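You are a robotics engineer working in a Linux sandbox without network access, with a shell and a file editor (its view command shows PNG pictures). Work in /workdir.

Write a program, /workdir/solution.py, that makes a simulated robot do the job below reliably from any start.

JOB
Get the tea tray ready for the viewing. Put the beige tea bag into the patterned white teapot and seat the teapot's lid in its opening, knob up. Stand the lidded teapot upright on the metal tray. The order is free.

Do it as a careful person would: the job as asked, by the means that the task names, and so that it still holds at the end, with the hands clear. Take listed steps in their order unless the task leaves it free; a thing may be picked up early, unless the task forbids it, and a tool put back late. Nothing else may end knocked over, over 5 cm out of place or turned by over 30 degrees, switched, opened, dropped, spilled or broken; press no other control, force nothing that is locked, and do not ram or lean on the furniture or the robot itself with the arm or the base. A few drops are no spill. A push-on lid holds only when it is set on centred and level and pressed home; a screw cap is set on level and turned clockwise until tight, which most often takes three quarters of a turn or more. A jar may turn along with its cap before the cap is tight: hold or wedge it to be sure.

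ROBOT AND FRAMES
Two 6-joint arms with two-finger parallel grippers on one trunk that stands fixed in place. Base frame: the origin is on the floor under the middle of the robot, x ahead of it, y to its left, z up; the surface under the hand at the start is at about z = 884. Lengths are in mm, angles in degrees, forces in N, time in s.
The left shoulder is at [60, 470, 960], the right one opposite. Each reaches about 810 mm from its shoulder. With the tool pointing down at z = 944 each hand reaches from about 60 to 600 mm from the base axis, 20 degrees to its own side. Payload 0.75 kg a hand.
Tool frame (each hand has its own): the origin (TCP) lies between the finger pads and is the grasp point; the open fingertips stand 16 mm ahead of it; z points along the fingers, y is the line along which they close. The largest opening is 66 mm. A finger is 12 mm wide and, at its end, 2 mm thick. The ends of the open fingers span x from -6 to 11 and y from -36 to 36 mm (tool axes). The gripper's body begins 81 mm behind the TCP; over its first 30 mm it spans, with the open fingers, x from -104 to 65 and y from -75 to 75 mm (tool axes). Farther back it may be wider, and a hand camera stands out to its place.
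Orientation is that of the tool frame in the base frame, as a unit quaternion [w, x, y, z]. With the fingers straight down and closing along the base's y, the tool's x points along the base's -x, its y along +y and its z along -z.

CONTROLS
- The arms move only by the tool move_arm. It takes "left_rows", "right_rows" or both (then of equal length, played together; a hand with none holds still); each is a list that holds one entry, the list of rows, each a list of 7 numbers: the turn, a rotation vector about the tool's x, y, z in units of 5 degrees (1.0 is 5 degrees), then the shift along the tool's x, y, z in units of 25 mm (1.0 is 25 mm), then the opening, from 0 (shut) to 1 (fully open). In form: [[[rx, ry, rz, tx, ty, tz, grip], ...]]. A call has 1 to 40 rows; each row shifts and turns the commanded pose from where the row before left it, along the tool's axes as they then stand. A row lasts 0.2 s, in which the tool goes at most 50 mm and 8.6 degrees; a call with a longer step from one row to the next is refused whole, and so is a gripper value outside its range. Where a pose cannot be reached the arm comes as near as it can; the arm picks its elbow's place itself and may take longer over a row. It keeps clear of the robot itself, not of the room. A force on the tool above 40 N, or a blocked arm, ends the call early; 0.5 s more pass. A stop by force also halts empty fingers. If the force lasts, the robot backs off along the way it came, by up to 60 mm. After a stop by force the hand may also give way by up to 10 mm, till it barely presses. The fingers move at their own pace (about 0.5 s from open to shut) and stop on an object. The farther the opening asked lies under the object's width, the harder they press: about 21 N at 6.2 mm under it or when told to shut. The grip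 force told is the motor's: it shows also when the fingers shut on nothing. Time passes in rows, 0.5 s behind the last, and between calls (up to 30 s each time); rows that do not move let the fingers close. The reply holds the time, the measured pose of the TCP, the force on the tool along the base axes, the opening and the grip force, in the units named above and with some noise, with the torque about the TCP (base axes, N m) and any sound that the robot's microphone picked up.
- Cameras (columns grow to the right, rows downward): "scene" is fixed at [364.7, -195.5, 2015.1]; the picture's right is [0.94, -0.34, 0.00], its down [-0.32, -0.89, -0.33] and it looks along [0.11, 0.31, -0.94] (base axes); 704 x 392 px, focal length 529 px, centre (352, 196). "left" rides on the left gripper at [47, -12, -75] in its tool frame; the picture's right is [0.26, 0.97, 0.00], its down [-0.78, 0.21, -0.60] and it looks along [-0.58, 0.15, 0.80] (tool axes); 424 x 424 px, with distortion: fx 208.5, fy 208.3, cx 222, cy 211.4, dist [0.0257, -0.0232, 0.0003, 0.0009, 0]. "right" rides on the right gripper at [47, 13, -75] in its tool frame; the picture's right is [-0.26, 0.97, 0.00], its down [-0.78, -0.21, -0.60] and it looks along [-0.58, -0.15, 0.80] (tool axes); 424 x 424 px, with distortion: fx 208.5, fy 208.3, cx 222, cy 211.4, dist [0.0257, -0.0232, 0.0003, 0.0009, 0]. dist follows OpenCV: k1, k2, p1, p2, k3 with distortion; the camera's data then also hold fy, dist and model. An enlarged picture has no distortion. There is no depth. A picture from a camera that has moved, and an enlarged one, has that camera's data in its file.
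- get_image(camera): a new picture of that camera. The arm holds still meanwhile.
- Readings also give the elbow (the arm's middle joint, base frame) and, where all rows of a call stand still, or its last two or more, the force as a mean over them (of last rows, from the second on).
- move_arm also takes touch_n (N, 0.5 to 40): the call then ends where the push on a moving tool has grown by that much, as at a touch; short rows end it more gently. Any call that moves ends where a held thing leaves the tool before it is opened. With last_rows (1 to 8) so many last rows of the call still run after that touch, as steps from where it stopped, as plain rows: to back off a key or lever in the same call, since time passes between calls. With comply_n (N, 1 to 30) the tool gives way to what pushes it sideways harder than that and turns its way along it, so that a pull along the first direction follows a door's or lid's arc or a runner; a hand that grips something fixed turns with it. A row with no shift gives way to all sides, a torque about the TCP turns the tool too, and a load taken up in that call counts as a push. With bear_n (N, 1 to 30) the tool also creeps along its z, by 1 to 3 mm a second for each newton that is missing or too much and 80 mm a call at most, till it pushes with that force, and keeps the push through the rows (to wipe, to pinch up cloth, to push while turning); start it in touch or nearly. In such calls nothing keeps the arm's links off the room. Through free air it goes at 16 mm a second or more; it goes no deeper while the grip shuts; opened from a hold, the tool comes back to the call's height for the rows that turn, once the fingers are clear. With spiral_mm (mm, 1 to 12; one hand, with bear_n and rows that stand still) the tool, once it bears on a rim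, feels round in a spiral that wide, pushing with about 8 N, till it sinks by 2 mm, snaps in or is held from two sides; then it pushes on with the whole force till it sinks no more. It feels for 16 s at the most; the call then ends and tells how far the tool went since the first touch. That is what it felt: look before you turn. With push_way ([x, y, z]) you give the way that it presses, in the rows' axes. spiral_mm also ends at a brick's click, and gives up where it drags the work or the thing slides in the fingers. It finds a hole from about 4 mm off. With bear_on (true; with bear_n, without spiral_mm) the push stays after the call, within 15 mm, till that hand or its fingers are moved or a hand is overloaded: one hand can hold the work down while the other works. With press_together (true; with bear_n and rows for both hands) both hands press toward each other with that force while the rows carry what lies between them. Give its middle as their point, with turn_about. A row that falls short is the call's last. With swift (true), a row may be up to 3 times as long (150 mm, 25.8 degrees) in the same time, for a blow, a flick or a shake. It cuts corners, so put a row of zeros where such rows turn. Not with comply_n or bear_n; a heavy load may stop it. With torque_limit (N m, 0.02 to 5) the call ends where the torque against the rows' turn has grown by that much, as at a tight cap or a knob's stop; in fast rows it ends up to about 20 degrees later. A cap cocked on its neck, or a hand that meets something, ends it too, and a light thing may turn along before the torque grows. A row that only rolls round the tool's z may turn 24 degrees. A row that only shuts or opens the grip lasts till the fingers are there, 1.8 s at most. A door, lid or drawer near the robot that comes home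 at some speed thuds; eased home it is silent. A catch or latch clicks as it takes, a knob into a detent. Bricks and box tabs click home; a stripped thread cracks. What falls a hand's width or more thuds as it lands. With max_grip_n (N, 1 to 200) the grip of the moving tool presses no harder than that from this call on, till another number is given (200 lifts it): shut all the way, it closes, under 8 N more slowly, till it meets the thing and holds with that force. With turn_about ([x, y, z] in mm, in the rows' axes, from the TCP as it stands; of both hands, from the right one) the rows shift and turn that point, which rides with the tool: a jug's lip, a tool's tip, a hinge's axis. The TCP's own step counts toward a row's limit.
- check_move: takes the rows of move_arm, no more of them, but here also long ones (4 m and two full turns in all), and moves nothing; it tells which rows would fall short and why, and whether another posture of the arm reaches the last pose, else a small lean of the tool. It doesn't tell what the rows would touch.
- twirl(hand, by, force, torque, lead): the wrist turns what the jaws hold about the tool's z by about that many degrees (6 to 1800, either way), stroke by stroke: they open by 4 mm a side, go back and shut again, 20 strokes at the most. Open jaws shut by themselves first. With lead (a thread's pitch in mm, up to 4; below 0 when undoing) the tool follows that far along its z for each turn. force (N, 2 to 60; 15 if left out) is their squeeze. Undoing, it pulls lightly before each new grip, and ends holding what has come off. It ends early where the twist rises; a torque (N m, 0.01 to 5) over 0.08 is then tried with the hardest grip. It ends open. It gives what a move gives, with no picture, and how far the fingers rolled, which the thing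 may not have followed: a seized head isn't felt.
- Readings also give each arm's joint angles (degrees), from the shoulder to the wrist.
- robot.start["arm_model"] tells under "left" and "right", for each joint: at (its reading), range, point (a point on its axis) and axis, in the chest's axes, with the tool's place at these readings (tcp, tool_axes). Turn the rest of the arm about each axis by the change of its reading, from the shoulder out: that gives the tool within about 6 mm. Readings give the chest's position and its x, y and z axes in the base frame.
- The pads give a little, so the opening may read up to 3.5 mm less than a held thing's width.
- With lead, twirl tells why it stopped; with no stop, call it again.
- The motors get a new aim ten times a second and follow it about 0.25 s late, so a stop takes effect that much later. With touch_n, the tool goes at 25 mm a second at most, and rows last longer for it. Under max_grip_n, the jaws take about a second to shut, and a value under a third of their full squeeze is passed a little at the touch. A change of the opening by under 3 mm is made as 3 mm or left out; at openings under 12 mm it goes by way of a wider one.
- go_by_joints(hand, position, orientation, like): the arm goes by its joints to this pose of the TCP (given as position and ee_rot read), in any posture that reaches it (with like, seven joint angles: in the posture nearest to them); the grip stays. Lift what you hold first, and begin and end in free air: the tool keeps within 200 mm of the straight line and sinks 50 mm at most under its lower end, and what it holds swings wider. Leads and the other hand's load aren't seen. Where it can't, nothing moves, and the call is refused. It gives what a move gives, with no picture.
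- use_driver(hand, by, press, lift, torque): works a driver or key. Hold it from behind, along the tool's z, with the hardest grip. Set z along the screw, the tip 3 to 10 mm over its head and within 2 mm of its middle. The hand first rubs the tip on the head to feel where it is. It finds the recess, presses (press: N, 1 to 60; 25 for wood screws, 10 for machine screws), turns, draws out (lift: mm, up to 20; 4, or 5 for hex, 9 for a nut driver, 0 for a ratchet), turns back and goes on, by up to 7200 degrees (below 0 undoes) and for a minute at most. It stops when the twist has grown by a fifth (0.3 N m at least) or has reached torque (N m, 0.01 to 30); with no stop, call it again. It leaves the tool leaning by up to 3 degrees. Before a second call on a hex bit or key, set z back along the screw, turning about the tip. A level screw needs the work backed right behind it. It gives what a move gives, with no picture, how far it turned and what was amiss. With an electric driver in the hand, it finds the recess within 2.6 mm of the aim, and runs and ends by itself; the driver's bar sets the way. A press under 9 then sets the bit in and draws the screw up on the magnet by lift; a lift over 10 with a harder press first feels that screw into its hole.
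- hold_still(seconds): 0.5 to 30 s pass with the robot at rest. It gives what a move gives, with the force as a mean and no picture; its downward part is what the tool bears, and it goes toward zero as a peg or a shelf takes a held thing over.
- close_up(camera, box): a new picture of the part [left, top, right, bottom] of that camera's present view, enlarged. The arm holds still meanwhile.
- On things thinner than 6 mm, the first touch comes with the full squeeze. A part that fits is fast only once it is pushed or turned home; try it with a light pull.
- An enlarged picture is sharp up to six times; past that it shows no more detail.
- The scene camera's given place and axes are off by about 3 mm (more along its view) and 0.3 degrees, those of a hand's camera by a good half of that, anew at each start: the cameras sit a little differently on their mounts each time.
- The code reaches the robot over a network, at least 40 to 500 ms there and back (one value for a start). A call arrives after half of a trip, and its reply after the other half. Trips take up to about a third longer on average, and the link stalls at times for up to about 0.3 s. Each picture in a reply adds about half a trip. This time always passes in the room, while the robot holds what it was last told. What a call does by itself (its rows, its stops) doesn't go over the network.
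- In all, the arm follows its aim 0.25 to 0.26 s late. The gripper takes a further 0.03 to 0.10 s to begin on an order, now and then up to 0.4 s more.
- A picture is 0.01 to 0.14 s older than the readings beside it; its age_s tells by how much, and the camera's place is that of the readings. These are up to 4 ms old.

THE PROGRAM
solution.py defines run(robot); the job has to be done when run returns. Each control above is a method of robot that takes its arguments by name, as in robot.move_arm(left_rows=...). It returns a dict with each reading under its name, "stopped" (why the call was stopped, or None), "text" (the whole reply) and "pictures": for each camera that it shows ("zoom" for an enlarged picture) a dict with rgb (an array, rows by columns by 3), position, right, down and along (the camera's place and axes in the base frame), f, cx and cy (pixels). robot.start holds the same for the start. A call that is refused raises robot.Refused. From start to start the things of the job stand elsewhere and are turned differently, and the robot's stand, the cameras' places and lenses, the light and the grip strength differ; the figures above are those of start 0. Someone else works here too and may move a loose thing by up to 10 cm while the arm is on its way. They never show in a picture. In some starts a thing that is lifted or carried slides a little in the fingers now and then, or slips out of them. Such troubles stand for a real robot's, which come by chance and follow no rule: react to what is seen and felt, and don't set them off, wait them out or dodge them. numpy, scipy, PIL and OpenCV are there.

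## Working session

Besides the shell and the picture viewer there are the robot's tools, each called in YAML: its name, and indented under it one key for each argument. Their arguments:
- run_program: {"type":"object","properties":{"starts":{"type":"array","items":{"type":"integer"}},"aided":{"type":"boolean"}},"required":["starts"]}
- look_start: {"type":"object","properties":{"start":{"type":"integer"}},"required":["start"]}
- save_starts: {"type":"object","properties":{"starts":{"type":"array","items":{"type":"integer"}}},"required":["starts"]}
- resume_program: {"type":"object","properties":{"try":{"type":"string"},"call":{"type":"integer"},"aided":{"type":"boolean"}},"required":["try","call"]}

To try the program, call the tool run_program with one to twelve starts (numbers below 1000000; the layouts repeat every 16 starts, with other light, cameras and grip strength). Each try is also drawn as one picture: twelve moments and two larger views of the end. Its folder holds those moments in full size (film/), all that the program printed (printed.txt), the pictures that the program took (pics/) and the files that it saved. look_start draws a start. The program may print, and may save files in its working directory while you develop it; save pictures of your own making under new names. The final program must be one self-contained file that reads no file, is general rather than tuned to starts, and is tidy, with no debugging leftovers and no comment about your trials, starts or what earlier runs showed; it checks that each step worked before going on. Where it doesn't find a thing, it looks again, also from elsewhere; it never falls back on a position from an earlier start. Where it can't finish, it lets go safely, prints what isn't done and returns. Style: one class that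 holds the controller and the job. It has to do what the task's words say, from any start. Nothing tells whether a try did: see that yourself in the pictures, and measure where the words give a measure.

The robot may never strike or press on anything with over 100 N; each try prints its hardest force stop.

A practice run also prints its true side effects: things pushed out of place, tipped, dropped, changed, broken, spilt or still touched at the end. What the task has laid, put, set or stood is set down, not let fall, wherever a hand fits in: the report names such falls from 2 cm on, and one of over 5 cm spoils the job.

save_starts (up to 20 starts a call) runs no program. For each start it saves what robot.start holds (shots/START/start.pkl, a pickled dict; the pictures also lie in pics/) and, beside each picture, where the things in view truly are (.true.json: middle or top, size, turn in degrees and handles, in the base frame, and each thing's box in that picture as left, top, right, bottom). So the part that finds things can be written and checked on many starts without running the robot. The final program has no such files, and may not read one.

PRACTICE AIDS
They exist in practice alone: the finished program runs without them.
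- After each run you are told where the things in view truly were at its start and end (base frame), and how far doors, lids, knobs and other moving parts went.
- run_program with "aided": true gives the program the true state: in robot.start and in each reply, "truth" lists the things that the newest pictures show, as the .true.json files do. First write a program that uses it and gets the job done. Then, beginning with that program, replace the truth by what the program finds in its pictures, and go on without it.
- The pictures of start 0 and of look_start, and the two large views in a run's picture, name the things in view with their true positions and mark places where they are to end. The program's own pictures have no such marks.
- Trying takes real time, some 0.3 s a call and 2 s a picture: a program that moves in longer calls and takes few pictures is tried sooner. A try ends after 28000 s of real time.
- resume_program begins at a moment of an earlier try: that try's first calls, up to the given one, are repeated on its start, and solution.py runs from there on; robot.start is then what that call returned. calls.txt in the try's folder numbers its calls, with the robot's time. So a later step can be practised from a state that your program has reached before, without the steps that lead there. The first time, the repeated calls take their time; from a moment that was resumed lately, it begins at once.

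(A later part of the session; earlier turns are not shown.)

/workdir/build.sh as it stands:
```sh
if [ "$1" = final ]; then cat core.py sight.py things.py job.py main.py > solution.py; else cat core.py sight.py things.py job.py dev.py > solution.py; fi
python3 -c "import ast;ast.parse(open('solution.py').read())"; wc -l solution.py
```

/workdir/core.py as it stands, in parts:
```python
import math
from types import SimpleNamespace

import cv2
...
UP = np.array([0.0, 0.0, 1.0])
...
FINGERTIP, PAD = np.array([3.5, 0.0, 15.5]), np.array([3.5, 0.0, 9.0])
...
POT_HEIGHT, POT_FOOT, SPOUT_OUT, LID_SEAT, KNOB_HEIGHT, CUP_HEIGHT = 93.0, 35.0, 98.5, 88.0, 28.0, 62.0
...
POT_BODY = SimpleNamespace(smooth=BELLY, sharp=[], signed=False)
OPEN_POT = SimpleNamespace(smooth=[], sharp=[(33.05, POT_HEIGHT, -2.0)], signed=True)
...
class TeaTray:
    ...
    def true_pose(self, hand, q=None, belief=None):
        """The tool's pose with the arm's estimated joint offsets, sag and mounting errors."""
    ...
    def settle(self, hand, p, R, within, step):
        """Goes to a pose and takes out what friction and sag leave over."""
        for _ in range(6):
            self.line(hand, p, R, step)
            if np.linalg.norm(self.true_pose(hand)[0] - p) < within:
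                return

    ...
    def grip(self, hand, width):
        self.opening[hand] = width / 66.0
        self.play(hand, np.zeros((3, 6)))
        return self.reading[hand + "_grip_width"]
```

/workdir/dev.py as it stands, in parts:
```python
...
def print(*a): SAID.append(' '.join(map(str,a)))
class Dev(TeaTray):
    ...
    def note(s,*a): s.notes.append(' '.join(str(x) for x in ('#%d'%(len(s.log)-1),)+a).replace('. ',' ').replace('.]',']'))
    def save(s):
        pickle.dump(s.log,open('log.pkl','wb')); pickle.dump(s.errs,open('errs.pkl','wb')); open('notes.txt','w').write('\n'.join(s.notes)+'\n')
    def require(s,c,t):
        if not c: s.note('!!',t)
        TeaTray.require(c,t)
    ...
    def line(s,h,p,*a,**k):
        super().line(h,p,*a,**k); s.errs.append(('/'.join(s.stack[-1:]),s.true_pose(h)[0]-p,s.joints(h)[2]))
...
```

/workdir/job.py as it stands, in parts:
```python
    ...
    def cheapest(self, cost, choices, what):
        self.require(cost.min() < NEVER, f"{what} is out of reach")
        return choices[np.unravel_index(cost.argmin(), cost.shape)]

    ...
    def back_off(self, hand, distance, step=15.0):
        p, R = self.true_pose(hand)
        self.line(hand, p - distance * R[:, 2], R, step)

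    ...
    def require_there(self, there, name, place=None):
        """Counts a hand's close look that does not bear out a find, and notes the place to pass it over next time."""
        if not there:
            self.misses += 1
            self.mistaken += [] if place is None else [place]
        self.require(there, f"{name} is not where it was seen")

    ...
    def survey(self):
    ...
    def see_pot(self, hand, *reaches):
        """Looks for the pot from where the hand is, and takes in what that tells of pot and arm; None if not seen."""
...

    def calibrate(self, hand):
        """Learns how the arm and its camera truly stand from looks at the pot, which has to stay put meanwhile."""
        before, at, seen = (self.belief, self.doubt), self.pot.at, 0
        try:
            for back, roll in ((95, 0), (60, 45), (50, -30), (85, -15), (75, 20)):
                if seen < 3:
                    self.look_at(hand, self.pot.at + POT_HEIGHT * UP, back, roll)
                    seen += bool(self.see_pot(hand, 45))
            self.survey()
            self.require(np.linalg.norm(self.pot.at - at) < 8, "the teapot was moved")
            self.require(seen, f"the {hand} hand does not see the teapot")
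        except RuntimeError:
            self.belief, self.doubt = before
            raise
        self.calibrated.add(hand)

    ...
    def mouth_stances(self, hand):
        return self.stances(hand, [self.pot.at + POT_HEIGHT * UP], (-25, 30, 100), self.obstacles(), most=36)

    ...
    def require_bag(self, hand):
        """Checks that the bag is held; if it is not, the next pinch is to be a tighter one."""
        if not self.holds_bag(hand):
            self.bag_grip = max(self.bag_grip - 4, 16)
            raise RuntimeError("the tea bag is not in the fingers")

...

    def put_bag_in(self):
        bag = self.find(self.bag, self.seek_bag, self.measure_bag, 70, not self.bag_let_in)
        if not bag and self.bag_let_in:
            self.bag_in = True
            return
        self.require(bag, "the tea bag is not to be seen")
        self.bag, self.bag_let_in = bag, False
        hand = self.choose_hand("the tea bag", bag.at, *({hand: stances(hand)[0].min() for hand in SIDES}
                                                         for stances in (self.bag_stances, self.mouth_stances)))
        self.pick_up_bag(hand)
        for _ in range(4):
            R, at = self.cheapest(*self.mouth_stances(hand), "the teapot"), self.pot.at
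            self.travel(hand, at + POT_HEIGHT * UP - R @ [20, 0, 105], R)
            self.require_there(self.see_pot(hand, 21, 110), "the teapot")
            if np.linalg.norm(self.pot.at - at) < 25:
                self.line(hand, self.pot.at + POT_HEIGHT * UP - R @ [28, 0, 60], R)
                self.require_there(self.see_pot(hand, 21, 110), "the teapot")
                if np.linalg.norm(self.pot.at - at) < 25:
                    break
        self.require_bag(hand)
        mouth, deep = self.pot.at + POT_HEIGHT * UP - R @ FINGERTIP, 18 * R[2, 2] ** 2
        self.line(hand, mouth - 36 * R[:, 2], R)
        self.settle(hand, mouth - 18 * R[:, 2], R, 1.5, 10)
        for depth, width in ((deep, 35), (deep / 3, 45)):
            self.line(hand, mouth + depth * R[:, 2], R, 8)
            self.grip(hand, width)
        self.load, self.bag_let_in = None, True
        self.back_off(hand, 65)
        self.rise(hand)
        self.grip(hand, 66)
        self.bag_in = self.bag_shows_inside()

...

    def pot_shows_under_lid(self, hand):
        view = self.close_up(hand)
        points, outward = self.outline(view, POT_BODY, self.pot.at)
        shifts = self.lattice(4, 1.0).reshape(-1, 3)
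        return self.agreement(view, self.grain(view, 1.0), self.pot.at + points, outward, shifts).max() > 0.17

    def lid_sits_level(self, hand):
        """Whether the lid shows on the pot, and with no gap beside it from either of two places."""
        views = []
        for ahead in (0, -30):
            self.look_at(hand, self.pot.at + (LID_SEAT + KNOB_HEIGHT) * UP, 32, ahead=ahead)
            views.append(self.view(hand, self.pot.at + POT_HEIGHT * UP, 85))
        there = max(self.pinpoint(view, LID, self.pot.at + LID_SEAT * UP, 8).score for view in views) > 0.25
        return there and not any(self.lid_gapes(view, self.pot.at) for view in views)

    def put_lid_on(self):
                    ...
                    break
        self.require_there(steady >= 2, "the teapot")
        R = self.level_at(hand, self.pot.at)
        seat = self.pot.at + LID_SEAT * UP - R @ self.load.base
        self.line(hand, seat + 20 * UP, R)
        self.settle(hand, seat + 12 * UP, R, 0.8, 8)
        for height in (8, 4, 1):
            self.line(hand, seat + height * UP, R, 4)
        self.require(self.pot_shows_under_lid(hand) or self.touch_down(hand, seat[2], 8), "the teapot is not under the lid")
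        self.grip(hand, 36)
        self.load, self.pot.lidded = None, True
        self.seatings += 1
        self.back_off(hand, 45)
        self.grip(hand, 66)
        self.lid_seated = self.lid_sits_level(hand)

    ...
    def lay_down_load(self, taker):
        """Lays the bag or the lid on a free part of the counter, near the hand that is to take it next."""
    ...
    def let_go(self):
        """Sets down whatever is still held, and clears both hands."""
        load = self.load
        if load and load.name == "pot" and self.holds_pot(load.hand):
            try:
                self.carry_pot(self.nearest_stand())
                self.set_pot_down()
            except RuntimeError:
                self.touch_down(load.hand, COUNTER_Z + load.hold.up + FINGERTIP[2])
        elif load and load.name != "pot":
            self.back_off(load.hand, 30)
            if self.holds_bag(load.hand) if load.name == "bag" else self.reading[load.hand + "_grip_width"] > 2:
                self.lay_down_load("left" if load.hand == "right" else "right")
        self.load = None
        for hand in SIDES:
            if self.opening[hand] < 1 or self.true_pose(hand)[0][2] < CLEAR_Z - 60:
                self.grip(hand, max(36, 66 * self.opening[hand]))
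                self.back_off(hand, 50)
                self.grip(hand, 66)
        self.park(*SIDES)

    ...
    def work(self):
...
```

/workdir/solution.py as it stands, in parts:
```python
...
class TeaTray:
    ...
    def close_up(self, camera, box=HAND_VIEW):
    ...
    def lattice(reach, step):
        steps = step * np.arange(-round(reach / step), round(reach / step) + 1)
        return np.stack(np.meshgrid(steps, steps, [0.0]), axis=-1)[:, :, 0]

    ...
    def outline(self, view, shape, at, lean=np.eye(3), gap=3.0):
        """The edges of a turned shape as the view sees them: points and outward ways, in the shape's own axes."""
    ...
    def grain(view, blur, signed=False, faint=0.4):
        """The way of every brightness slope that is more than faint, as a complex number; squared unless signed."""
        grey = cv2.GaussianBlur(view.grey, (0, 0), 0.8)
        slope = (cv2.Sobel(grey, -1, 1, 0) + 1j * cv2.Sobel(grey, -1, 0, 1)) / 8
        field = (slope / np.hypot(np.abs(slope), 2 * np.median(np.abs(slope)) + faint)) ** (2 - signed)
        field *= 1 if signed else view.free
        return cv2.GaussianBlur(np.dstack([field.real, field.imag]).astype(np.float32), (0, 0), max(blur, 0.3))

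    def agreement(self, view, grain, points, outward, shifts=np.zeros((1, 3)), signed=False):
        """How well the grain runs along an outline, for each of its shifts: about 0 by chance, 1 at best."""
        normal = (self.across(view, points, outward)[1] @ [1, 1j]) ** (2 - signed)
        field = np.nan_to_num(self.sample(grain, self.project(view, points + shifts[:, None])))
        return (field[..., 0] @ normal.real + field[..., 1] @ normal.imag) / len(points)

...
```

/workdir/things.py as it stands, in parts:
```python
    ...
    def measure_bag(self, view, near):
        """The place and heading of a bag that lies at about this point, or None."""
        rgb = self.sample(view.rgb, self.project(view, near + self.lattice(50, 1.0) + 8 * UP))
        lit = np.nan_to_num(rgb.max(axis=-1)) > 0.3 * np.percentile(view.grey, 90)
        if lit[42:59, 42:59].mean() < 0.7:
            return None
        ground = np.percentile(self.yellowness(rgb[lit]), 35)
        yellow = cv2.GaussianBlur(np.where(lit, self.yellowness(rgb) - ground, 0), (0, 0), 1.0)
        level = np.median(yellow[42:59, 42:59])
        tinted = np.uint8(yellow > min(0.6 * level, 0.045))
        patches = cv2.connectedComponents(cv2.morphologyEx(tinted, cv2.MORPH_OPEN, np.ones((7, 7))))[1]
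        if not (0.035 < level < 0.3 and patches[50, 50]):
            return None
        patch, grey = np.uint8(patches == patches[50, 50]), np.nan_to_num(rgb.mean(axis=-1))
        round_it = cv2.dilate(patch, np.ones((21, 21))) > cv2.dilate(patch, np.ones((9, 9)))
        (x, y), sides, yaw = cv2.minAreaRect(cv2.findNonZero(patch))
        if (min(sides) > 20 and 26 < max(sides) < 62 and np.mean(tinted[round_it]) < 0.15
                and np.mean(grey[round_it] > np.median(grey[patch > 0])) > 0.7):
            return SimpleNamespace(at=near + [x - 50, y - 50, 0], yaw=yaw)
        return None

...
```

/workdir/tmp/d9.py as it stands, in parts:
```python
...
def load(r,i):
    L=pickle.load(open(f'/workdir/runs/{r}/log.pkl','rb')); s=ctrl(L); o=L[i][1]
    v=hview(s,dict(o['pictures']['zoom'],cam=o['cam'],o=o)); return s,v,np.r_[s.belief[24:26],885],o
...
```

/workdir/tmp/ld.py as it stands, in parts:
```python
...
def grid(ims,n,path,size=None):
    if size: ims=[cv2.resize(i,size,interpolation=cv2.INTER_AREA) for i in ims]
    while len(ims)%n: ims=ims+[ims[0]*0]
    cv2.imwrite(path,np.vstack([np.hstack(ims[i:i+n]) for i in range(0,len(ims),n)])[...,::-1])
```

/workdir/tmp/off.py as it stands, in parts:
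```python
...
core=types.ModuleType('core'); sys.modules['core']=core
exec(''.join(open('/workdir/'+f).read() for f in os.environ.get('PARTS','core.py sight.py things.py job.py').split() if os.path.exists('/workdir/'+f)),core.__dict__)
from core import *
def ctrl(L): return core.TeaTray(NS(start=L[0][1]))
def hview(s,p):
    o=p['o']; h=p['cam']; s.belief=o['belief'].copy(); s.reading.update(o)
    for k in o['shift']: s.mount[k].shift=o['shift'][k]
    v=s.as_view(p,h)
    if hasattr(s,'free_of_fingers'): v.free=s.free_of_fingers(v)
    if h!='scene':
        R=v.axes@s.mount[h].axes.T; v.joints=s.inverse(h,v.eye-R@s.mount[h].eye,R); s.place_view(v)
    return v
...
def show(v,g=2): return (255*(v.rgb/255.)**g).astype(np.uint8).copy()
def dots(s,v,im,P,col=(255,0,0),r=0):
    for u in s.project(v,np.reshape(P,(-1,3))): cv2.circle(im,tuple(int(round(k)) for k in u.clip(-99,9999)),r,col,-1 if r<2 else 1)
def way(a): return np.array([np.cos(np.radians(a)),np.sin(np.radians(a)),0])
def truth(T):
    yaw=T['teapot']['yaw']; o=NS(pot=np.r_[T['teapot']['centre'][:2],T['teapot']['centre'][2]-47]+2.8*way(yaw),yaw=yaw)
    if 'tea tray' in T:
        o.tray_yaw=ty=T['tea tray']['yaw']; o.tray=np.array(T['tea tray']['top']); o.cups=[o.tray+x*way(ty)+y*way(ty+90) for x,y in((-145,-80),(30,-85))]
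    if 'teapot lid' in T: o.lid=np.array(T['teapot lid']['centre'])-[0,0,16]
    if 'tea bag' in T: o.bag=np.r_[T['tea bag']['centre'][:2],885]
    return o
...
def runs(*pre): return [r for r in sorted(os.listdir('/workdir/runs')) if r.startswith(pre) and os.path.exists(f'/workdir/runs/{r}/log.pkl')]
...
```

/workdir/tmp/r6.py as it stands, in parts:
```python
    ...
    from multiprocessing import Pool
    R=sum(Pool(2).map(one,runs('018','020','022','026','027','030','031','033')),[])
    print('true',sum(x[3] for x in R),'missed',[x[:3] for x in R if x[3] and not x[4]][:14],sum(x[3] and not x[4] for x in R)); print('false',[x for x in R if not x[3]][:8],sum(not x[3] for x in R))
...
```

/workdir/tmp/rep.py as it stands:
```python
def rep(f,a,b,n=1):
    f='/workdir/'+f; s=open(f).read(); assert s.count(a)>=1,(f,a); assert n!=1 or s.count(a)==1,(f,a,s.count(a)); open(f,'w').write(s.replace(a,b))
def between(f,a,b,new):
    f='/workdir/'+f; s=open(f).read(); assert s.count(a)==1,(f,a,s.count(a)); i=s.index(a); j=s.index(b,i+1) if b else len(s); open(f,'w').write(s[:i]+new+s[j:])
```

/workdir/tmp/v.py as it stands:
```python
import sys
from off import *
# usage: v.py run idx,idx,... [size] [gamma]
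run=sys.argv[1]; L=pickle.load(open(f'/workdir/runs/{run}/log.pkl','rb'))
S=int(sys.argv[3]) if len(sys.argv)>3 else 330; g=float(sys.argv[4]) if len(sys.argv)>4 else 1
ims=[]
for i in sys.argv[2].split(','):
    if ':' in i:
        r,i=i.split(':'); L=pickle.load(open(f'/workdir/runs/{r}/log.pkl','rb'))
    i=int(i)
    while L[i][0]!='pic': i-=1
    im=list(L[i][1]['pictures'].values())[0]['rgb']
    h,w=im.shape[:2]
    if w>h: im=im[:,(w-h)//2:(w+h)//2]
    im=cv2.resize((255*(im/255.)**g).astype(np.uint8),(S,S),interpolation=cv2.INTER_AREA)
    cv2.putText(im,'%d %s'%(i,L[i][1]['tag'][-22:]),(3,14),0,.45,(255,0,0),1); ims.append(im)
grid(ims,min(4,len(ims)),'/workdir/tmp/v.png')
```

```bash
cd /workdir && grep -v "see_pot\|measure_\|touch" runs/034_start145/notes.txt | cut -c1-175 | head -50; for r in 136 139 140 141 144 114; do echo $r; grep "!!\|STOP\|heard\|said\|out_of\|holds_bag\|inside False" runs/034_start$r/notes.txt | cut -c1-120; done; grep -c "heard: rip" runs/034*/notes.txt | tr '\n' ' '
```

```text
#5 survey pot [377.5  39.2 885 ] -78 lidded 0 (0.95/1.00 t0) tray [646  84] 78 cols 4 inset -184 T bag [ 400 -220  890] pot [381  41 932] -79.0 t0 lid [439 389 901] t0
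#18 survey pot [377.5  39.2 885 ] -78 lidded 0 (0.96/1.00 t0) tray [645  83] 79 cols 4 inset -184 T bag [ 400 -220  890] pot [381  41 932] -79.0 t0 lid [439 389 901] t0
#18 calibrate left [ 3.1  1.7 -2.3]
#32 survey pot [377.5  39.2 885 ] -78 lidded 0 (0.95/1.00 t0) tray [645  83] 79 cols 4 inset -184 T bag [ 400 -220  890] pot [381  41 932] -79.0 t0 lid [439 389 901] t0
#32 calibrate right [ 3.1  0.8 -4.3]
#34 find seek_bag [ 395.5 -217.5  885 ] False
#54    STOP row 3 (right hand): the held thing left the tool; the commanded  q2 [88, 95]
#56 pick_up_bag right w27.1 f0 q2 93 lean 1
#101 bag_shows_inside False T bag [394  62 890] pot [449  14 932] -82.0 t0 lid [439 389 901] t0
#103 survey pot [444.2  12.5 885 ] -82 lidded 0 (0.95/1.00 t0) tray [645  84] 78 cols 4 inset -112 T bag [394  62 890] pot [449  14 932] -82.0 t0 lid [439 389 901] t0
#106 find seek_bag [389.4  63.3 885 ] False
#109 !! the tea bag is not where it was seen
#116 survey pot [444.2  12.5 885 ] -82 lidded 0 (0.95/1.00 t0) tray [645  84] 78 cols 4 inset -112 T bag [394  62 890] pot [449  14 932] -82.0 t0 lid [439 389 901] t0
#138 find seek_bag None 
#138 !! the tea bag is not to be seen
#141 survey pot [444.2  12.5 885 ] -82 lidded 0 (0.95/1.00 t0) tray [645  84] 78 cols 4 inset -112 T bag [394  62 890] pot [449  14 932] -82.0 t0 lid [439 389 901] t0
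#142 find seek_bag [389.3  63.1 885 ] False
#145 !! the tea bag is not where it was seen
#152 survey pot [444.2  12.5 885 ] -82 lidded 0 (0.95/1.00 t0) tray [645  84] 78 cols 4 inset -112 T bag [394  62 890] pot [449  14 932] -82.0 t0 lid [439 389 901] t0
#173 find seek_bag None 
#173 !! the tea bag is not to be seen
#176 survey pot [444.2  12.5 885 ] -82 lidded 0 (0.95/1.00 t0) tray [645  84] 78 cols 4 inset -112 T bag [394  62 890] pot [449  14 932] -82.0 t0 lid [439 389 901] t0
#177 find seek_bag [389.5  63.2 885 ] False
#180 !! the tea bag is not where it was seen
#187 survey pot [444.2  12.5 885 ] -82 lidded 0 (0.95/1.00 t0) tray [645  84] 78 cols 4 inset -112 T bag [394  62 890] pot [449  14 932] -82.0 t0 lid [439 389 901] t0
#211 find seek_bag None 
#211 !! the tea bag is not to be seen
#214 survey pot [444.2  12.5 885 ] -82 lidded 0 (0.94/1.00 t0) tray [645  84] 78 cols 4 inset -112 T bag [394  62 890] pot [449  14 932] -82.0 t0 lid [439 389 901] t0
#215 find seek_bag [389.4  63  885 ] False
#218 !! the tea bag is not where it was seen
#225 survey pot [444.2  12.5 885 ] -82 lidded 0 (0.95/1.00 t0) tray [645  84] 78 cols 4 inset -112 T bag [394  62 890] pot [449  14 932] -82.0 t0 lid [439 389 901] t0
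#239 survey pot [444.3  12.4 885 ] -82 lidded 0 (0.95/1.00 t0) tray [645  84] 78 cols 4 inset -112 T bag [394  62 890] pot [449  14 932] -82.0 t0 lid [439 389 901] t0
#239 calibrate left [ 3.1  1.7 -2.3]
#253 survey pot [444.2  12.5 885 ] -82 lidded 0 (0.95/1.00 t0) tray [645  84] 78 cols 4 inset -112 T bag [394  62 890] pot [449  14 932] -82.0 t0 lid [439 389 901] t0
#253 calibrate right [ 3.1  0.8 -4.3]
#275 find seek_bag None 
#275 !! the tea bag is not to be seen
#278 survey pot [444.2  12.5 885 ] -82 lidded 0 (0.95/1.00 t0) tray [645  84] 78 cols 4 inset -112 T bag [394  62 890] pot [449  14 932] -82.0 t0 lid [439 389 901] t0
#279 find seek_bag [389.2  63.3 885 ] False
#282 !! the tea bag is not where it was seen
#289 survey pot [444.2  12.5 885 ] -82 lidded 0 (0.95/1.00 t0) tray [645  84] 78 cols 4 inset -112 T bag [394  62 890] pot [449  14 932] -82.0 t0 lid [439 389 901] t0
#311 find seek_bag None 
#311 !! the tea bag is not to be seen
#314 survey pot [444.2  12.5 885 ] -82 lidded 0 (0.95/1.00 t0) tray [645  84] 78 cols 4 inset -112 T bag [394  62 890] pot [449  14 932] -82.0 t0 lid [439 389 901] t0
#315 find seek_bag [389.4  63.2 885 ] False
#318 !! the tea bag is not where it was seen
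#325 survey pot [444.2  12.5 885 ] -82 lidded 0 (0.95/1.00 t0) tray [645  84] 78 cols 4 inset -112 T bag [394  62 890] pot [449  14 932] -82.0 t0 lid [439 389 901] t0
#346 find seek_bag None 
#346 !! the tea bag is not to be seen
#349 survey pot [444.2  12.5 885 ] -82 lidded 0 (0.95/1.00 t0) tray [645  84] 78 cols 4 inset -112 T bag [394  62 890] pot [449  14 932] -82.0 t0 lid [439 389 901] t0
136
#88 !! the lid is not where it was seen
139
#73 !! the lid is not where it was seen
140
#85 !! the lid is not where it was seen
141
#24 !! the teapot was moved
#111    STOP row 5 (left hand): the held thing left the tool; the commanded p q2 [104, 91]
#133    STOP row 11 (left hand): the held thing left the tool; the commanded  q2 [72, 91]
#133    heard: thud []
#0 said Trouble: the left arm was stopped: stopped in row 5 (left hand): the held thing left the tool; the commanded pos
#0 said Trouble: the left arm was stopped: stopped in row 11 (left hand): the held thing left the tool; the commanded po
144
#24 !! the teapot was moved
114
#40 !! the teapot was moved
#84 !! the teapot is out of reach
#253 !! the teapot slides in the fingers
#278 pot_stands_out_of_scene True
runs/034_start114/notes.txt:0 runs/034_start136/notes.txt:0 runs/034_start137/notes.txt:0 runs/034_start138/notes.txt:0 runs/034_start139/notes.txt:0 runs/034_start140/notes.txt:0 runs/034_start141/notes.txt:0 runs/034_start142/notes.txt:0 runs/034_start143/notes.txt:0 runs/034_start144/notes.txt:0 runs/034_start145/notes.txt:0 runs/034_start146/notes.txt:0 
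```

```bash
cd /workdir && sed -n 9,30p runs/034_start145/notes.txt | grep -v survey | cut -c1-110; cd tmp; python3 - <<'E'
from off import *
L=pickle.load(open('/workdir/runs/034_start145/log.pkl','rb'))
for i in range(56,76):
    k,o=L[i]; print(i,k,o['tag'],o['t'],o.get('right_position'),o.get('right_grip_width'),o['T']['teapot']['centre'][:2],o['T']['tea bag']['centre'])
E
python3 v.py 034_start145 60,62,63,73,106,109,145,180 330
```

```text
#28 see_pot r True 0.99/1.00 t3 d[ 0.7 -0  -0.6]
#32 calibrate right [ 3.1  0.8 -4.3]
#34 find seek_bag [ 395.5 -217.5  885 ] False
#52 touch True sunk 9.5 n 10 over 3.6 fz 14 q2 97
#54    STOP row 3 (right hand): the held thing left the tool; the commanded  q2 [88, 95]
#56 pick_up_bag right w27.1 f0 q2 93 lean 1
#60 see_pot r True 0.98/0.82 t2 d[-0.1 -0.2  0.1]
#62 see_pot r True 0.84/0.78 t2 d[-0.1  0.3 -0.1]
#78 see_pot l False 0.76/0.76 t2 d[0 0 0]
#82 see_pot l True 0.98/0.93 t2 d[ 66.7 -28.3   1.5]
#86 see_pot l True 0.99/0.95 t1 d[-0.5  0.7 -1.8]
#91 see_pot r True 0.98/0.93 t2 d[1  1.4 0.6]
#95 see_pot r True 0.98/0.80 t1 d[-0.9  0.4 -0.1]
#99 see_pot r True 0.98/1.00 t2 d[ 1.3 -0.4 -0.4]
#101 bag_shows_inside False T bag [394  62 890] pot [449  14 932] -82.0 t0 lid [439 389 901] t0
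#106 find seek_bag [389.4  63.3 885 ] False
#109 !! the tea bag is not where it was seen
#138 find seek_bag None 
#138 !! the tea bag is not to be seenTraceback (most recent call last):
  File "<stdin>", line 4, in <module>
KeyError: 't'
```

View /workdir/tmp/v.png

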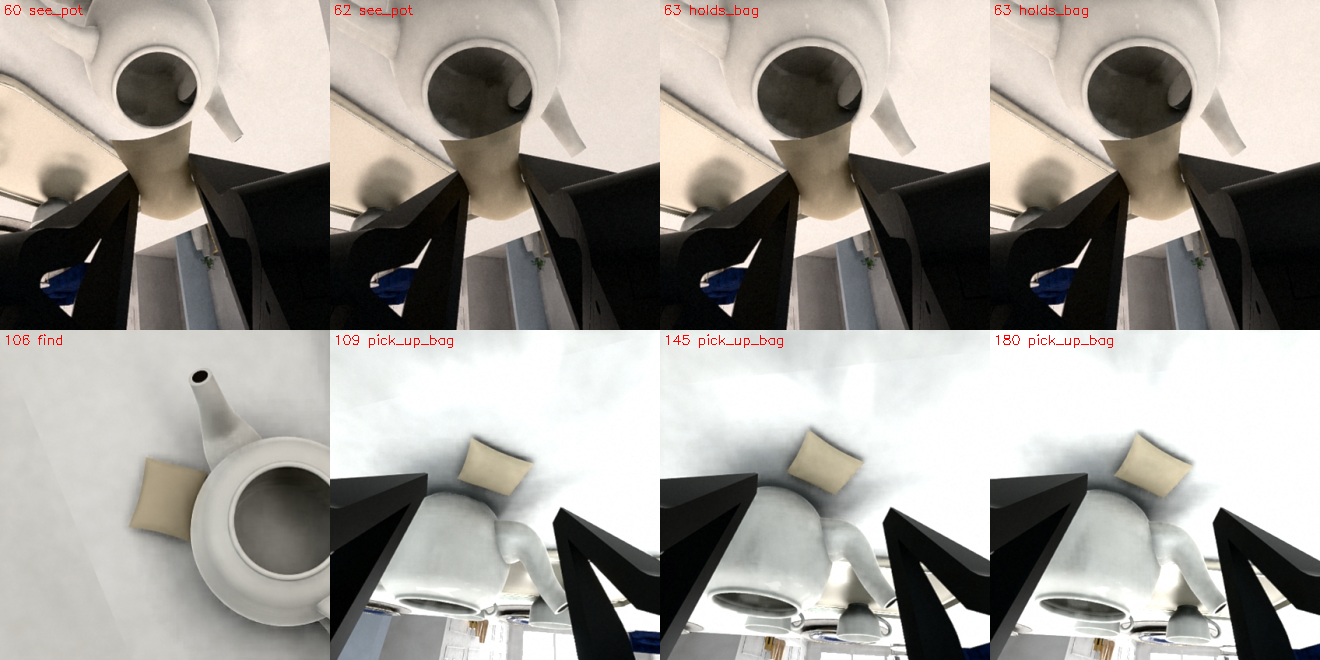

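```bash
cd /workdir && grep -v "see_pot\|measure_\|touch\|see_held" runs/034_start141/notes.txt | sed -n 10,32p | cut -c1-175; cd tmp; sed -i "s/'031','033')/'031','033','034')/" r6.py; python3 r6.py; python3 - <<'E'
from rep import *
rep('things.py','np.median(grey[patch > 0])) > 0.7)','np.median(grey[patch > 0])) > 0.3)')
E
python3 r6.py
```

```text
#41 find seek_bag [394  -12.5 885 ] False
#67 pick_up_bag left w27.9 f0 q2 61 lean 19
#89 bag_shows_inside True T bag [458 187 897] pot [454 188 932] 2.0 t0 lid [421 416 901] t0
#93 survey pot [450.1 196.8 885 ] 2 lidded 0 (0.97/1.00 t0) tray [708 115] 97 cols 4 inset -176 T bag [458 187 897] pot [454 188 932] 2.0 t0 lid [421 416 901] t0
#96 find seek_lid [413.2 425.8 885 ] False
#110 pick_up_lid left w14.3 f33 q2 114 lean 9 0.61/0.80 t1 [413.4 423.1 885.1]
#111    STOP row 5 (left hand): the held thing left the tool; the commanded p q2 [104, 91]
#118 survey pot [450.1 196.8 885 ] 2 lidded 0 (0.97/1.00 t0) tray [708 115] 97 cols 4 inset -176 T bag [458 187 897] pot [454 188 932] 2.0 t0 lid [422 413 901] t0
#119 find seek_lid [414.4 422.6 885 ] False
#131 pick_up_lid left w14.3 f33 q2 114 lean 9 0.60/0.79 t1 [414.6 420  885.2]
#133    STOP row 11 (left hand): the held thing left the tool; the commanded  q2 [72, 91]
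#133    heard: thud []
#140 survey pot [450.1 196.8 885 ] 2 lidded 0 (0.97/1.00 t0) tray [708 115] 97 cols 4 inset -176 T bag [458 187 897] pot [454 188 932] 2.0 t0 lid [472 263 901] t0
#183 find seek_lid [459.9 270.7 885 ] True
#197 pick_up_lid left w14.3 f33 q2 88 lean 12 0.78/0.77 t0 [463.8 271.9 885.1]
#212 pot_shows_under_lid True w14.3 f33 q2 76 lean 13
#223 lid_sits_level True 0.47/0.67 t1
#227 survey pot [448.5 187.3 885 ] -1 lidded 2 (0.59/0.41 t1) tray [708 115] 97 cols 4 inset -179 T bag [457 177 897] pot [453 178 932] -2.0 t0 lid [457 177 988] t0
#227 plan_pot left side 180 lean 35 cost 2188 [448 187 885  -1] -> [448 202 885  59] n7 maxlift 0
#240 take_hold_of_pot w19.4 f33 q2 113 lean 35
#256 survey pot [448.3 199.9 885 ] 59 lidded 2 (0.61/0.49 t1) tray [708 115] 97 cols 4 inset -177 T bag [457 189 897] pot [454 187 932] 58.0 t0 lid [457 190 988] t0
#256 plan_pot left side 0 lean 40 cost 252 [448 200 931  59] -> [658 200 931 119] n15 maxlift 46
#269 take_hold_of_pot w6.5 f33 q2 72 lean 40
true 292 missed [('034145', 109, 'l'), ('034145', 145, 'l'), ('034145', 180, 'l'), ('034145', 218, 'l'), ('034145', 282, 'l'), ('034145', 318, 'l'), ('034145', 353, 'l'), ('034145', 390, 'l')] 8
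false [] 0
[ 5.   9.7 15.  16. ]
true 292 missed [] 0
false [] 0
[ 5.  9. 15. 16.]
```

```bash
cd /workdir/tmp && python3 - <<'E'
from rep import *
between('job.py','''        for _ in range(4):
            R, at = self.cheapest(*self.mouth_stances(hand)''','''        self.load, self.bag_let_in = None, True''','''        self.require(any(self.dip_bag(hand) for _ in range(4)), "the teapot does not stay put")
        self.grip(hand, 35)
        self.back_off(hand, 10, 6)
        self.grip(hand, 45)
''')
rep('job.py','''    def put_bag_in(self):
''','''    def dip_bag(self, hand):
        """Lowers the held bag into the pot's mouth; tells whether the pot has stayed put meanwhile."""
        R, at = self.cheapest(*self.mouth_stances(hand), "the teapot"), self.pot.at
        for away, move in (([20, 0, 105], self.travel), ([28, 0, 60], self.line)):
            move(hand, self.pot.at + POT_HEIGHT * UP - R @ away, R)
            self.require_there(self.see_pot(hand, 21, 110), "the teapot")
            if np.linalg.norm(self.pot.at - at) > 25:
                return False
        self.require_bag(hand)
        mouth = self.pot.at + POT_HEIGHT * UP - R @ FINGERTIP
        self.line(hand, mouth - 36 * R[:, 2], R)
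        for depth in (-18, 18 * R[2, 2] ** 2):
            self.settle(hand, mouth + depth * R[:, 2], R, 1.5 if depth < 0 else 9, 9)
            if not self.pot_shows_below(hand):
                self.back_off(hand, 50)
                return False
        return True

    def put_bag_in(self):
''')
between('job.py','    def pot_shows_under_lid(','    def lid_sits_level(','')
rep('job.py','''    def calibrate(self, hand):
''','''    def pot_shows_below(self, hand):
        """Whether the belly's outline shows where it should, from a hand that is at the pot's mouth."""
        view = self.close_up(hand)
        points, outward = self.outline(view, POT_BODY, self.pot.at)
        shifts = self.lattice(4, 1.0).reshape(-1, 3)
        return self.agreement(view, self.grain(view, 1.0), self.pot.at + points, outward, shifts).max() > 0.17

    def calibrate(self, hand):
''')
rep('job.py','self.pot_shows_under_lid(hand)','self.pot_shows_below(hand)')
rep('dev.py','pot_shows_under_lid','pot_shows_below')
rep('job.py','''                self.lay_down_load("left" if load.hand == "right" else "right")
''','''                with suppress(RuntimeError):
                    self.survey()
                self.lay_down_load("left" if load.hand == "right" else "right")
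''')
rep('core.py','import math\n','import math\nfrom contextlib import suppress\n')
E
cd .. && cat > exp.py <<'E'

class Pinch(Dev):
    def put_lid_on(s): raise KeyboardInterrupt
    def pot_shows_below(s,h): super().pot_shows_below(h); return True
    def bag_shows_inside(s):
        if super().bag_shows_inside(): raise KeyboardInterrupt
def run(robot):
    s=Pinch(robot)
    try: s.work()
    except KeyboardInterrupt: pass
    except Exception: s.note(traceback.format_exc()); builtins.print('CRASH',traceback.format_exc()[-250:])
    finally: s.save()
E
sh build.sh && cat exp.py >> solution.py
```

```text
1547 solution.py
```

run_program:
  starts: [145,147,148,149,150,151,152,153]
  aided: true

```text
start 145: the program ran to its end; ended at 162 s after 101 calls; force stops 3, the hardest at 46 N; side effects: none; picture: runs/035_start145/film.png
truly, at the start (base frame, mm): tea bag middle [400.0, -220.0, 890.0]; teapot middle [381.0, 41.0, 932.0], turned -79.0 degrees; teapot lid middle [439.0, 389.0, 901.0], turned 100.0 degrees; tea tray top [652.0, 83.0, 889.0], turned 79.0 degrees
truly, at the end (base frame, mm): tea bag middle [398.0, 129.0, 896.0]; teapot middle [391.0, 122.0, 932.0], turned -80.0 degrees; teapot lid middle [439.0, 389.0, 901.0], turned 100.0 degrees; tea tray top [652.0, 83.0, 889.0], turned 79.0 degrees
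truly, parts that move: top island drawer slides from 0 (shut) to 424 (open) mm: 0 at the start, 0 to 0 on the way, 0 at the end; dishwasher door turns from 0 (shut) to 88 (open) degrees: -0 at the start, -0 to -0 on the way, -0 at the end

start 147: the program ran to its end; ended at 197 s after 150 calls; force stops 1, the hardest at 40 N; side effects: none; picture: runs/035_start147/film.png
truly, at the start (base frame, mm): tea bag middle [400.0, -120.0, 890.0]; teapot middle [397.0, 12.0, 932.0], turned -175.0 degrees; teapot lid middle [311.0, 235.0, 901.0], turned 136.0 degrees; tea tray top [666.0, 75.0, 889.0], turned -94.0 degrees; teacup middle [578.0, 40.0, 920.0], turned -95.0 degrees; teacup middle [596.0, 213.0, 920.0], turned -94.0 degrees
truly, at the end (base frame, mm): tea bag middle [428.0, 103.0, 897.0]; teapot middle [431.0, 100.0, 932.0], turned -175.0 degrees; teapot lid middle [311.0, 235.0, 901.0], turned 136.0 degrees; tea tray top [666.0, 75.0, 889.0], turned -94.0 degrees
truly, parts that move: top island drawer slides from 0 (shut) to 424 (open) mm: 0 at the start, 0 to 0 on the way, 0 at the end; dishwasher door turns from 0 (shut) to 88 (open) degrees: -0 at the start, -0 to -0 on the way, -0 at the end

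start 148: the program ran to its end; ended at 109 s after 77 calls; force stops 0; side effects: none; picture: runs/035_start148/film.png
truly, at the start (base frame, mm): tea bag middle [400.0, 30.0, 890.0]; teapot middle [385.0, 194.0, 932.0], turned -169.0 degrees; teapot lid middle [364.0, 352.0, 901.0], turned 140.0 degrees; tea tray top [652.0, 216.0, 889.0], turned -90.0 degrees; teacup middle [572.0, 349.0, 920.0], turned -90.0 degrees; teacup middle [567.0, 174.0, 920.0], turned -90.0 degrees
truly, at the end (base frame, mm): tea bag middle [377.0, 198.0, 897.0]; teapot middle [385.0, 194.0, 932.0], turned -169.0 degrees; teapot lid middle [364.0, 352.0, 901.0], turned 140.0 degrees; tea tray top [652.0, 216.0, 889.0], turned -90.0 degrees
truly, parts that move: top island drawer slides from 0 (shut) to 424 (open) mm: 0 at the start, 0 to 0 on the way, 0 at the end; dishwasher door turns from 0 (shut) to 88 (open) degrees: -0 at the start, -0 to -0 on the way, -0 at the end

start 149: the program ran to its end; ended at 111 s after 77 calls; force stops 0; side effects: none; picture: runs/035_start149/film.png
truly, at the start (base frame, mm): tea bag middle [400.0, -120.0, 890.0]; teapot middle [368.0, 64.0, 932.0], turned 50.0 degrees; teapot lid middle [453.0, 276.0, 901.0], turned 111.0 degrees; tea tray top [659.0, 178.0, 889.0], turned 98.0 degrees
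truly, at the end (base frame, mm): tea bag middle [372.0, 80.0, 897.0]; teapot middle [368.0, 64.0, 932.0], turned 50.0 degrees; teapot lid middle [453.0, 276.0, 901.0], turned 111.0 degrees; tea tray top [659.0, 178.0, 889.0], turned 98.0 degrees
truly, parts that move: top island drawer slides from 0 (shut) to 424 (open) mm: 0 at the start, 0 to 0 on the way, 0 at the end; dishwasher door turns from 0 (shut) to 88 (open) degrees: -0 at the start, -0 to -0 on the way, -0 at the end

start 150: the program ran to its end; ended at 192 s after 131 calls; force stops 0; side effects: none; picture: runs/035_start150/film.png
truly, at the start (base frame, mm): tea bag middle [400.0, -120.0, 890.0]; teapot middle [334.0, 170.0, 932.0], turned -106.0 degrees; teapot lid middle [383.0, 465.0, 901.0], turned 120.0 degrees; tea tray top [673.0, 122.0, 889.0], turned 98.0 degrees
truly, at the end (base frame, mm): tea bag middle [331.0, 170.0, 897.0]; teapot middle [334.0, 170.0, 932.0], turned -106.0 degrees; teapot lid middle [383.0, 465.0, 901.0], turned 120.0 degrees; tea tray top [673.0, 122.0, 889.0], turned 98.0 degrees
truly, parts that move: top island drawer slides from 0 (shut) to 424 (open) mm: 0 at the start, 0 to 0 on the way, 0 at the end; dishwasher door turns from 0 (shut) to 88 (open) degrees: -0 at the start, -0 to -0 on the way, -0 at the end

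start 151: the program ran to its end; ended at 113 s after 78 calls; force stops 0; side effects: none; picture: runs/035_start151/film.png
truly, at the start (base frame, mm): tea bag middle [400.0, -220.0, 890.0]; teapot middle [318.0, -43.0, 932.0], turned 77.0 degrees; teapot lid middle [356.0, 352.0, 901.0], turned -24.0 degrees; tea tray top [664.0, -76.0, 889.0], turned -71.0 degrees; teacup middle [544.0, 23.0, 920.0], turned -71.0 degrees; teacup middle [598.0, -144.0, 920.0], turned -72.0 degrees
truly, at the end (base frame, mm): tea bag middle [317.0, -34.0, 897.0]; teapot middle [317.0, -42.0, 932.0], turned 79.0 degrees; teapot lid middle [356.0, 352.0, 901.0], turned -24.0 degrees; tea tray top [664.0, -76.0, 889.0], turned -71.0 degrees; teacup middle [544.0, 23.0, 920.0], turned -71.0 degrees; teacup middle [598.0, -144.0, 920.0], turned -72.0 degrees; tea tray middle [664.0, -76.0, 893.0], turned -71.0 degrees; top island drawer middle [486.0, 250.0, 743.0], slid to 0.0 (shut 0.0, open 424.0)
truly, parts that move: top island drawer slides from 0 (shut) to 424 (open) mm: 0 at the start, 0 to 0 on the way, 0 at the end; dishwasher door turns from 0 (shut) to 88 (open) degrees: -0 at the start, -0 to -0 on the way, -0 at the end

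start 152: the program ran to its end; ended at 116 s after 81 calls; force stops 0; side effects: none; picture: runs/035_start152/film.png
truly, at the start (base frame, mm): tea bag middle [350.0, -20.0, 890.0]; teapot middle [328.0, 147.0, 932.0], turned 90.0 degrees; teapot lid middle [309.0, 354.0, 901.0], turned -166.0 degrees; tea tray top [562.0, 139.0, 889.0], turned -74.0 degrees; teacup middle [449.0, 246.0, 920.0], turned -74.0 degrees; teacup middle [492.0, 76.0, 920.0], turned -74.0 degrees; tea tray middle [562.0, 139.0, 893.0], turned -74.0 degrees
truly, at the end (base frame, mm): tea bag middle [321.0, 171.0, 897.0]; teapot middle [326.0, 159.0, 932.0], turned 90.0 degrees; teapot lid middle [309.0, 354.0, 901.0], turned -166.0 degrees; tea tray top [562.0, 139.0, 889.0], turned -74.0 degrees

start 153: the program ran to its end; ended at 115 s after 80 calls; force stops 0; side effects: none; picture: runs/035_start153/film.png
truly, at the start (base frame, mm): tea bag middle [400.0, -70.0, 890.0]; teapot middle [328.0, 227.0, 932.0], turned -178.0 degrees; teapot lid middle [311.0, 465.0, 901.0], turned -163.0 degrees; tea tray top [626.0, 199.0, 889.0], turned -96.0 degrees; teacup middle [561.0, 340.0, 920.0], turned -96.0 degrees; teacup middle [537.0, 167.0, 920.0], turned -97.0 degrees
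truly, at the end (base frame, mm): tea bag middle [310.0, 240.0, 899.0]; teapot middle [328.0, 227.0, 932.0], turned -178.0 degrees; teapot lid middle [311.0, 465.0, 901.0], turned -163.0 degrees; tea tray top [626.0, 199.0, 889.0], turned -96.0 degrees
truly, parts that move: top island drawer slides from 0 (shut) to 424 (open) mm: 0 at the start, 0 to 0 on the way, 0 at the end; dishwasher program dial turns from 0 (shut) to 240 (open) degrees: 0 at the start, 0 to 0 on the way, 0 at the end
```

```bash
cd /workdir && grep "see_pot\|STOP\|!!\|below" runs/035_start145/notes.txt | tail -14 | cut -c1-130; grep "STOP\|!!" runs/035_start147/notes.txt | cut -c1-130; cd tmp; cat > r8.py <<'E'
from off import *
import sys
ims=[]
for r in runs(*sys.argv[1:]):
    L=pickle.load(open(f'/workdir/runs/{r}/log.pkl','rb')); s=ctrl(L); n=0
    for i,(k,o) in enumerate(L):
        if k=='pic' and o['tag']=='pot_shows_below':
            v=hview(s,dict(list(o['pictures'].values())[0],o=o,cam=o['cam'])); at=np.r_[o['belief'][-4:-2],885]
            sc=[]
            im=show(v,1)
            for shape in (POT_BODY,OPEN_POT):
                P,O=s.outline(v,shape,at); g=s.grain(v,1.0,shape.signed); sh=s.lattice(4,1.).reshape(-1,3)
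                f=lambda d:s.agreement(v,g,at+P,O,sh+d,shape.signed).max()
                sc+=[f(0),max(f(d*way(a)) for d in (20,40,60,90) for a in range(0,360,30))]
                dots(s,v,im,at+P)
            print(r[9:],i,o['cam'][0],np.round(sc,2),'off',(truth(o['T']).pot-at)[:2].round()); n+=1
            if n%2==0 or '145' in r: ims.append(cv2.resize(im,(300,300),interpolation=cv2.INTER_AREA))
grid(ims[:10],5,'/workdir/tmp/v.png')
E
python3 r8.py 035
```

```text
#21 see_pot l False 0.56/0.57 t1 d[0 0 0]
#24 !! the teapot was moved
#28 see_pot l True 0.99/1.00 t3 d[ 0.3 -0.2  0.4]
#31 see_pot l True 0.99/1.00 t1 d[ 0.3 -0.1 -0.7]
#35 see_pot l True 0.99/1.00 t1 d[-1.3  0.2  0.5]
#42 see_pot r True 0.98/0.88 t2 d[-0.1 -0.2 -0.1]
#45 see_pot r True 0.98/0.93 t1 d[0  0.4 0.6]
#49 see_pot r True 0.98/0.90 t1 d[ 0.6 -0.2  0.2]
#75    STOP row 1 (right hand): the force on the tool passed its limit at 46 q2 [88, 98]
#82 see_pot r True 0.97/0.90 t3 d[-0.4 -0.6 -1 ]
#84 see_pot r True 0.77/0.73 t2 d[0  0.6 0.8]
#89 pot_shows_below True w28.3 f1 q2 46 lean 36
#91 pot_shows_below False w28.3 f0 q2 40 lean 36
#93    STOP row 3 (right hand): the force on the tool passed its limit at 40 q2 [88, 41]
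#25 !! the teapot was moved
#75    STOP row 2 (right hand): the held thing left the tool; the commanded  q2 [89, 75]
#77 !! the teapot is out of reach
#129    STOP row 1 (left hand): the force on the tool passed its limit at 40  q2 [60, 88]
145 89 r [0.19 0.33 0.43 0.37] off [ 4. -1.]
145 91 r [0.17 0.16 0.4  0.31] off [ 4. -1.]
147 140 l [0.42 0.19 0.56 0.27] off [-0.  4.]
147 142 l [0.3  0.2  0.53 0.39] off [-0.  4.]
148 67 l [0.35 0.17 0.56 0.31] off [-0. -5.]
148 69 l [0.33 0.17 0.59 0.2 ] off [-0. -5.]
149 67 r [0.13 0.16 0.64 0.4 ] off [2. 0.]
149 69 r [0.2  0.19 0.57 0.32] off [2. 0.]
150 121 l [0.49 0.18 0.59 0.26] off [1. 4.]
150 123 l [0.39 0.12 0.56 0.21] off [1. 4.]
151 65 r [0.42 0.28 0.61 0.33] off [ 1. -5.]
151 67 r [0.39 0.13 0.58 0.31] off [ 1. -5.]
152 71 l [0.53 0.18 0.72 0.28] off [ 4. -2.]
152 73 l [0.45 0.13 0.65 0.31] off [ 4. -2.]
153 70 l [0.37 0.14 0.66 0.28] off [5. 6.]
153 72 l [0.33 0.17 0.55 0.23] off [5. 6.]
```

View /workdir/tmp/v.png

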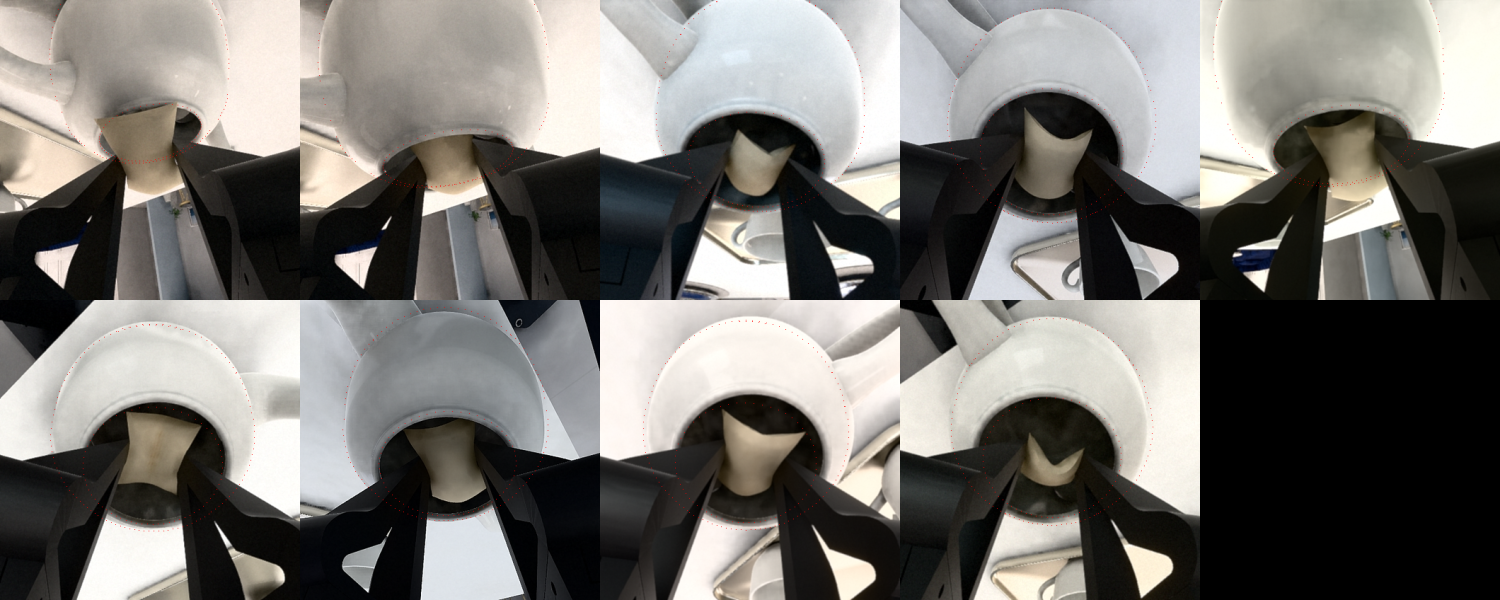

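```bash
cd /workdir/tmp && cat > r9.py <<'E'
from off import *
import sys
for r in sys.argv[1:]:
    L=pickle.load(open(f'/workdir/runs/{r}/log.pkl','rb')); s=ctrl(L)
    i0=max(i for i,(k,o) in enumerate(L) if k=='pic' and o['tag'] in('pot_shows_below','dip_bag/rim_shows')and o['T']['teapot lid']['centre'][2]<920); h=L[i0][1]['cam']; print(r,h)
    for i in range(i0-3,i0+6):
        k,o=L[i]
        if k!='move': continue
        s.belief=o['belief']; s.reading.update(o); p,R=s.true_pose(h); d=p+R@FINGERTIP-np.r_[o['belief'][-4:-2],978]
        print('  ',i,'tool',(d@R).round(1),'w',o[h+'_grip_width'],'f',o[h+'_grip_force'],o[h+'_force'],'lean %.0f'%np.degrees(np.arccos(-R[2,2])))
E
python3 r9.py 035_start152 035_start151 035_start145 035_start153
```

```text
035_start152 left
   70 tool [  0.4   0.8 -18.1] w 27.5 f 0.0 [1.5, -2.3, 7.3] lean 0
   72 tool [ 1.5  0.9 19.5] w 27.5 f 0.2 [3.2, -1.8, 6.9] lean 0
   74 tool [ 1.1  0.8 19.9] w 34.6 f 0.0 [4.4, -4.7, 3.3] lean 0
   75 tool [ 1.7  0.3 12.8] w 34.6 f 0.2 [0.2, 1.6, -9.4] lean 0
   76 tool [ 1.6  0.3 11.7] w 44.6 f 0.1 [2.0, -1.8, -7.0] lean 0
   77 tool [  2.4   0.2 -53.2] w 44.6 f 0.1 [-0.3, 0.0, -8.4] lean 0
   78 tool [  2.3   0.5 -91.6] w 44.6 f 0.1 [-12.3, 13.5, -8.6] lean 1
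035_start151 right
   64 tool [ -1.1   0.3 -16.7] w 26.2 f 0.3 [1.9, 3.6, 6.6] lean 9
   66 tool [ 0.5  0.1 20.5] w 26.2 f 0.5 [2.1, 4.8, 6.4] lean 9
   68 tool [ 0.5 -0.5 20.9] w 35.1 f 0.1 [0.2, -1.8, 6.0] lean 9
   69 tool [ 2.4  0.3 13.2] w 35.3 f 0.1 [-0.3, -1.6, -9.0] lean 8
   70 tool [ 1.8 -0.5 11.9] w 45.1 f 0.1 [-0.6, -1.6, -8.0] lean 9
   71 tool [  1.2   0.6 -52.9] w 45.4 f 0.1 [0.1, -1.9, -9.2] lean 9
   72 tool [ -4.2   0.6 -92.1] w 45.4 f 0.0 [-10.7, -19.2, -12.2] lean 9
035_start145 right
   88 tool [ -0.9  -1.  -17.1] w 28.3 f 0.9 [-14.5, -28.3, -8.5] lean 36
   90 tool [ 0.1  0.5 12.8] w 28.3 f 0.1 [-16.6, -32.0, -9.0] lean 36
   92 tool [-0.3  1.  13.4] w 35.3 f 0.2 [7.6, 14.9, 5.9] lean 36
   93 tool [0.8 0.8 8.3] w 35.3 f 0.0 [-4.6, -6.6, -1.0] lean 36
   94 tool [-4.3  1.2 -0.9] w 35.3 f 0.1 [2.8, 6.0, 2.9] lean 36
   95 tool [-1.2  0.8  2.2] w 35.3 f 0.1 [-1.4, -3.5, -0.7] lean 36
   96 tool [-0.1  0.2  2. ] w 45.1 f 0.0 [-5.8, -10.8, -4.2] lean 36
035_start153 left
   69 tool [ -0.1  -1.1 -17.7] w 28.1 f 0.1 [-13.0, 10.3, -7.2] lean 0
   71 tool [-0.4 -0.5 18.3] w 28.1 f 0.2 [1.4, -1.3, 6.8] lean 0
   73 tool [-0.4 -1.  19.4] w 34.9 f 0.0 [-3.9, 2.0, 3.7] lean 0
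   74 tool [-0.9 -1.4 11.7] w 35.3 f 0.1 [-0.1, -0.4, -10.5] lean 0
   75 tool [-1.1 -1.8 10.5] w 45.0 f 0.2 [-1.3, 1.1, -10.3] lean 0
   76 tool [ -0.9  -3.  -56.3] w 45.0 f 0.1 [-0.1, 0.4, -10.3] lean 0
   77 tool [ -1.1  -3.9 -90.5] w 45.0 f 0.1 [-9.3, 7.8, -10.4] lean 0
```

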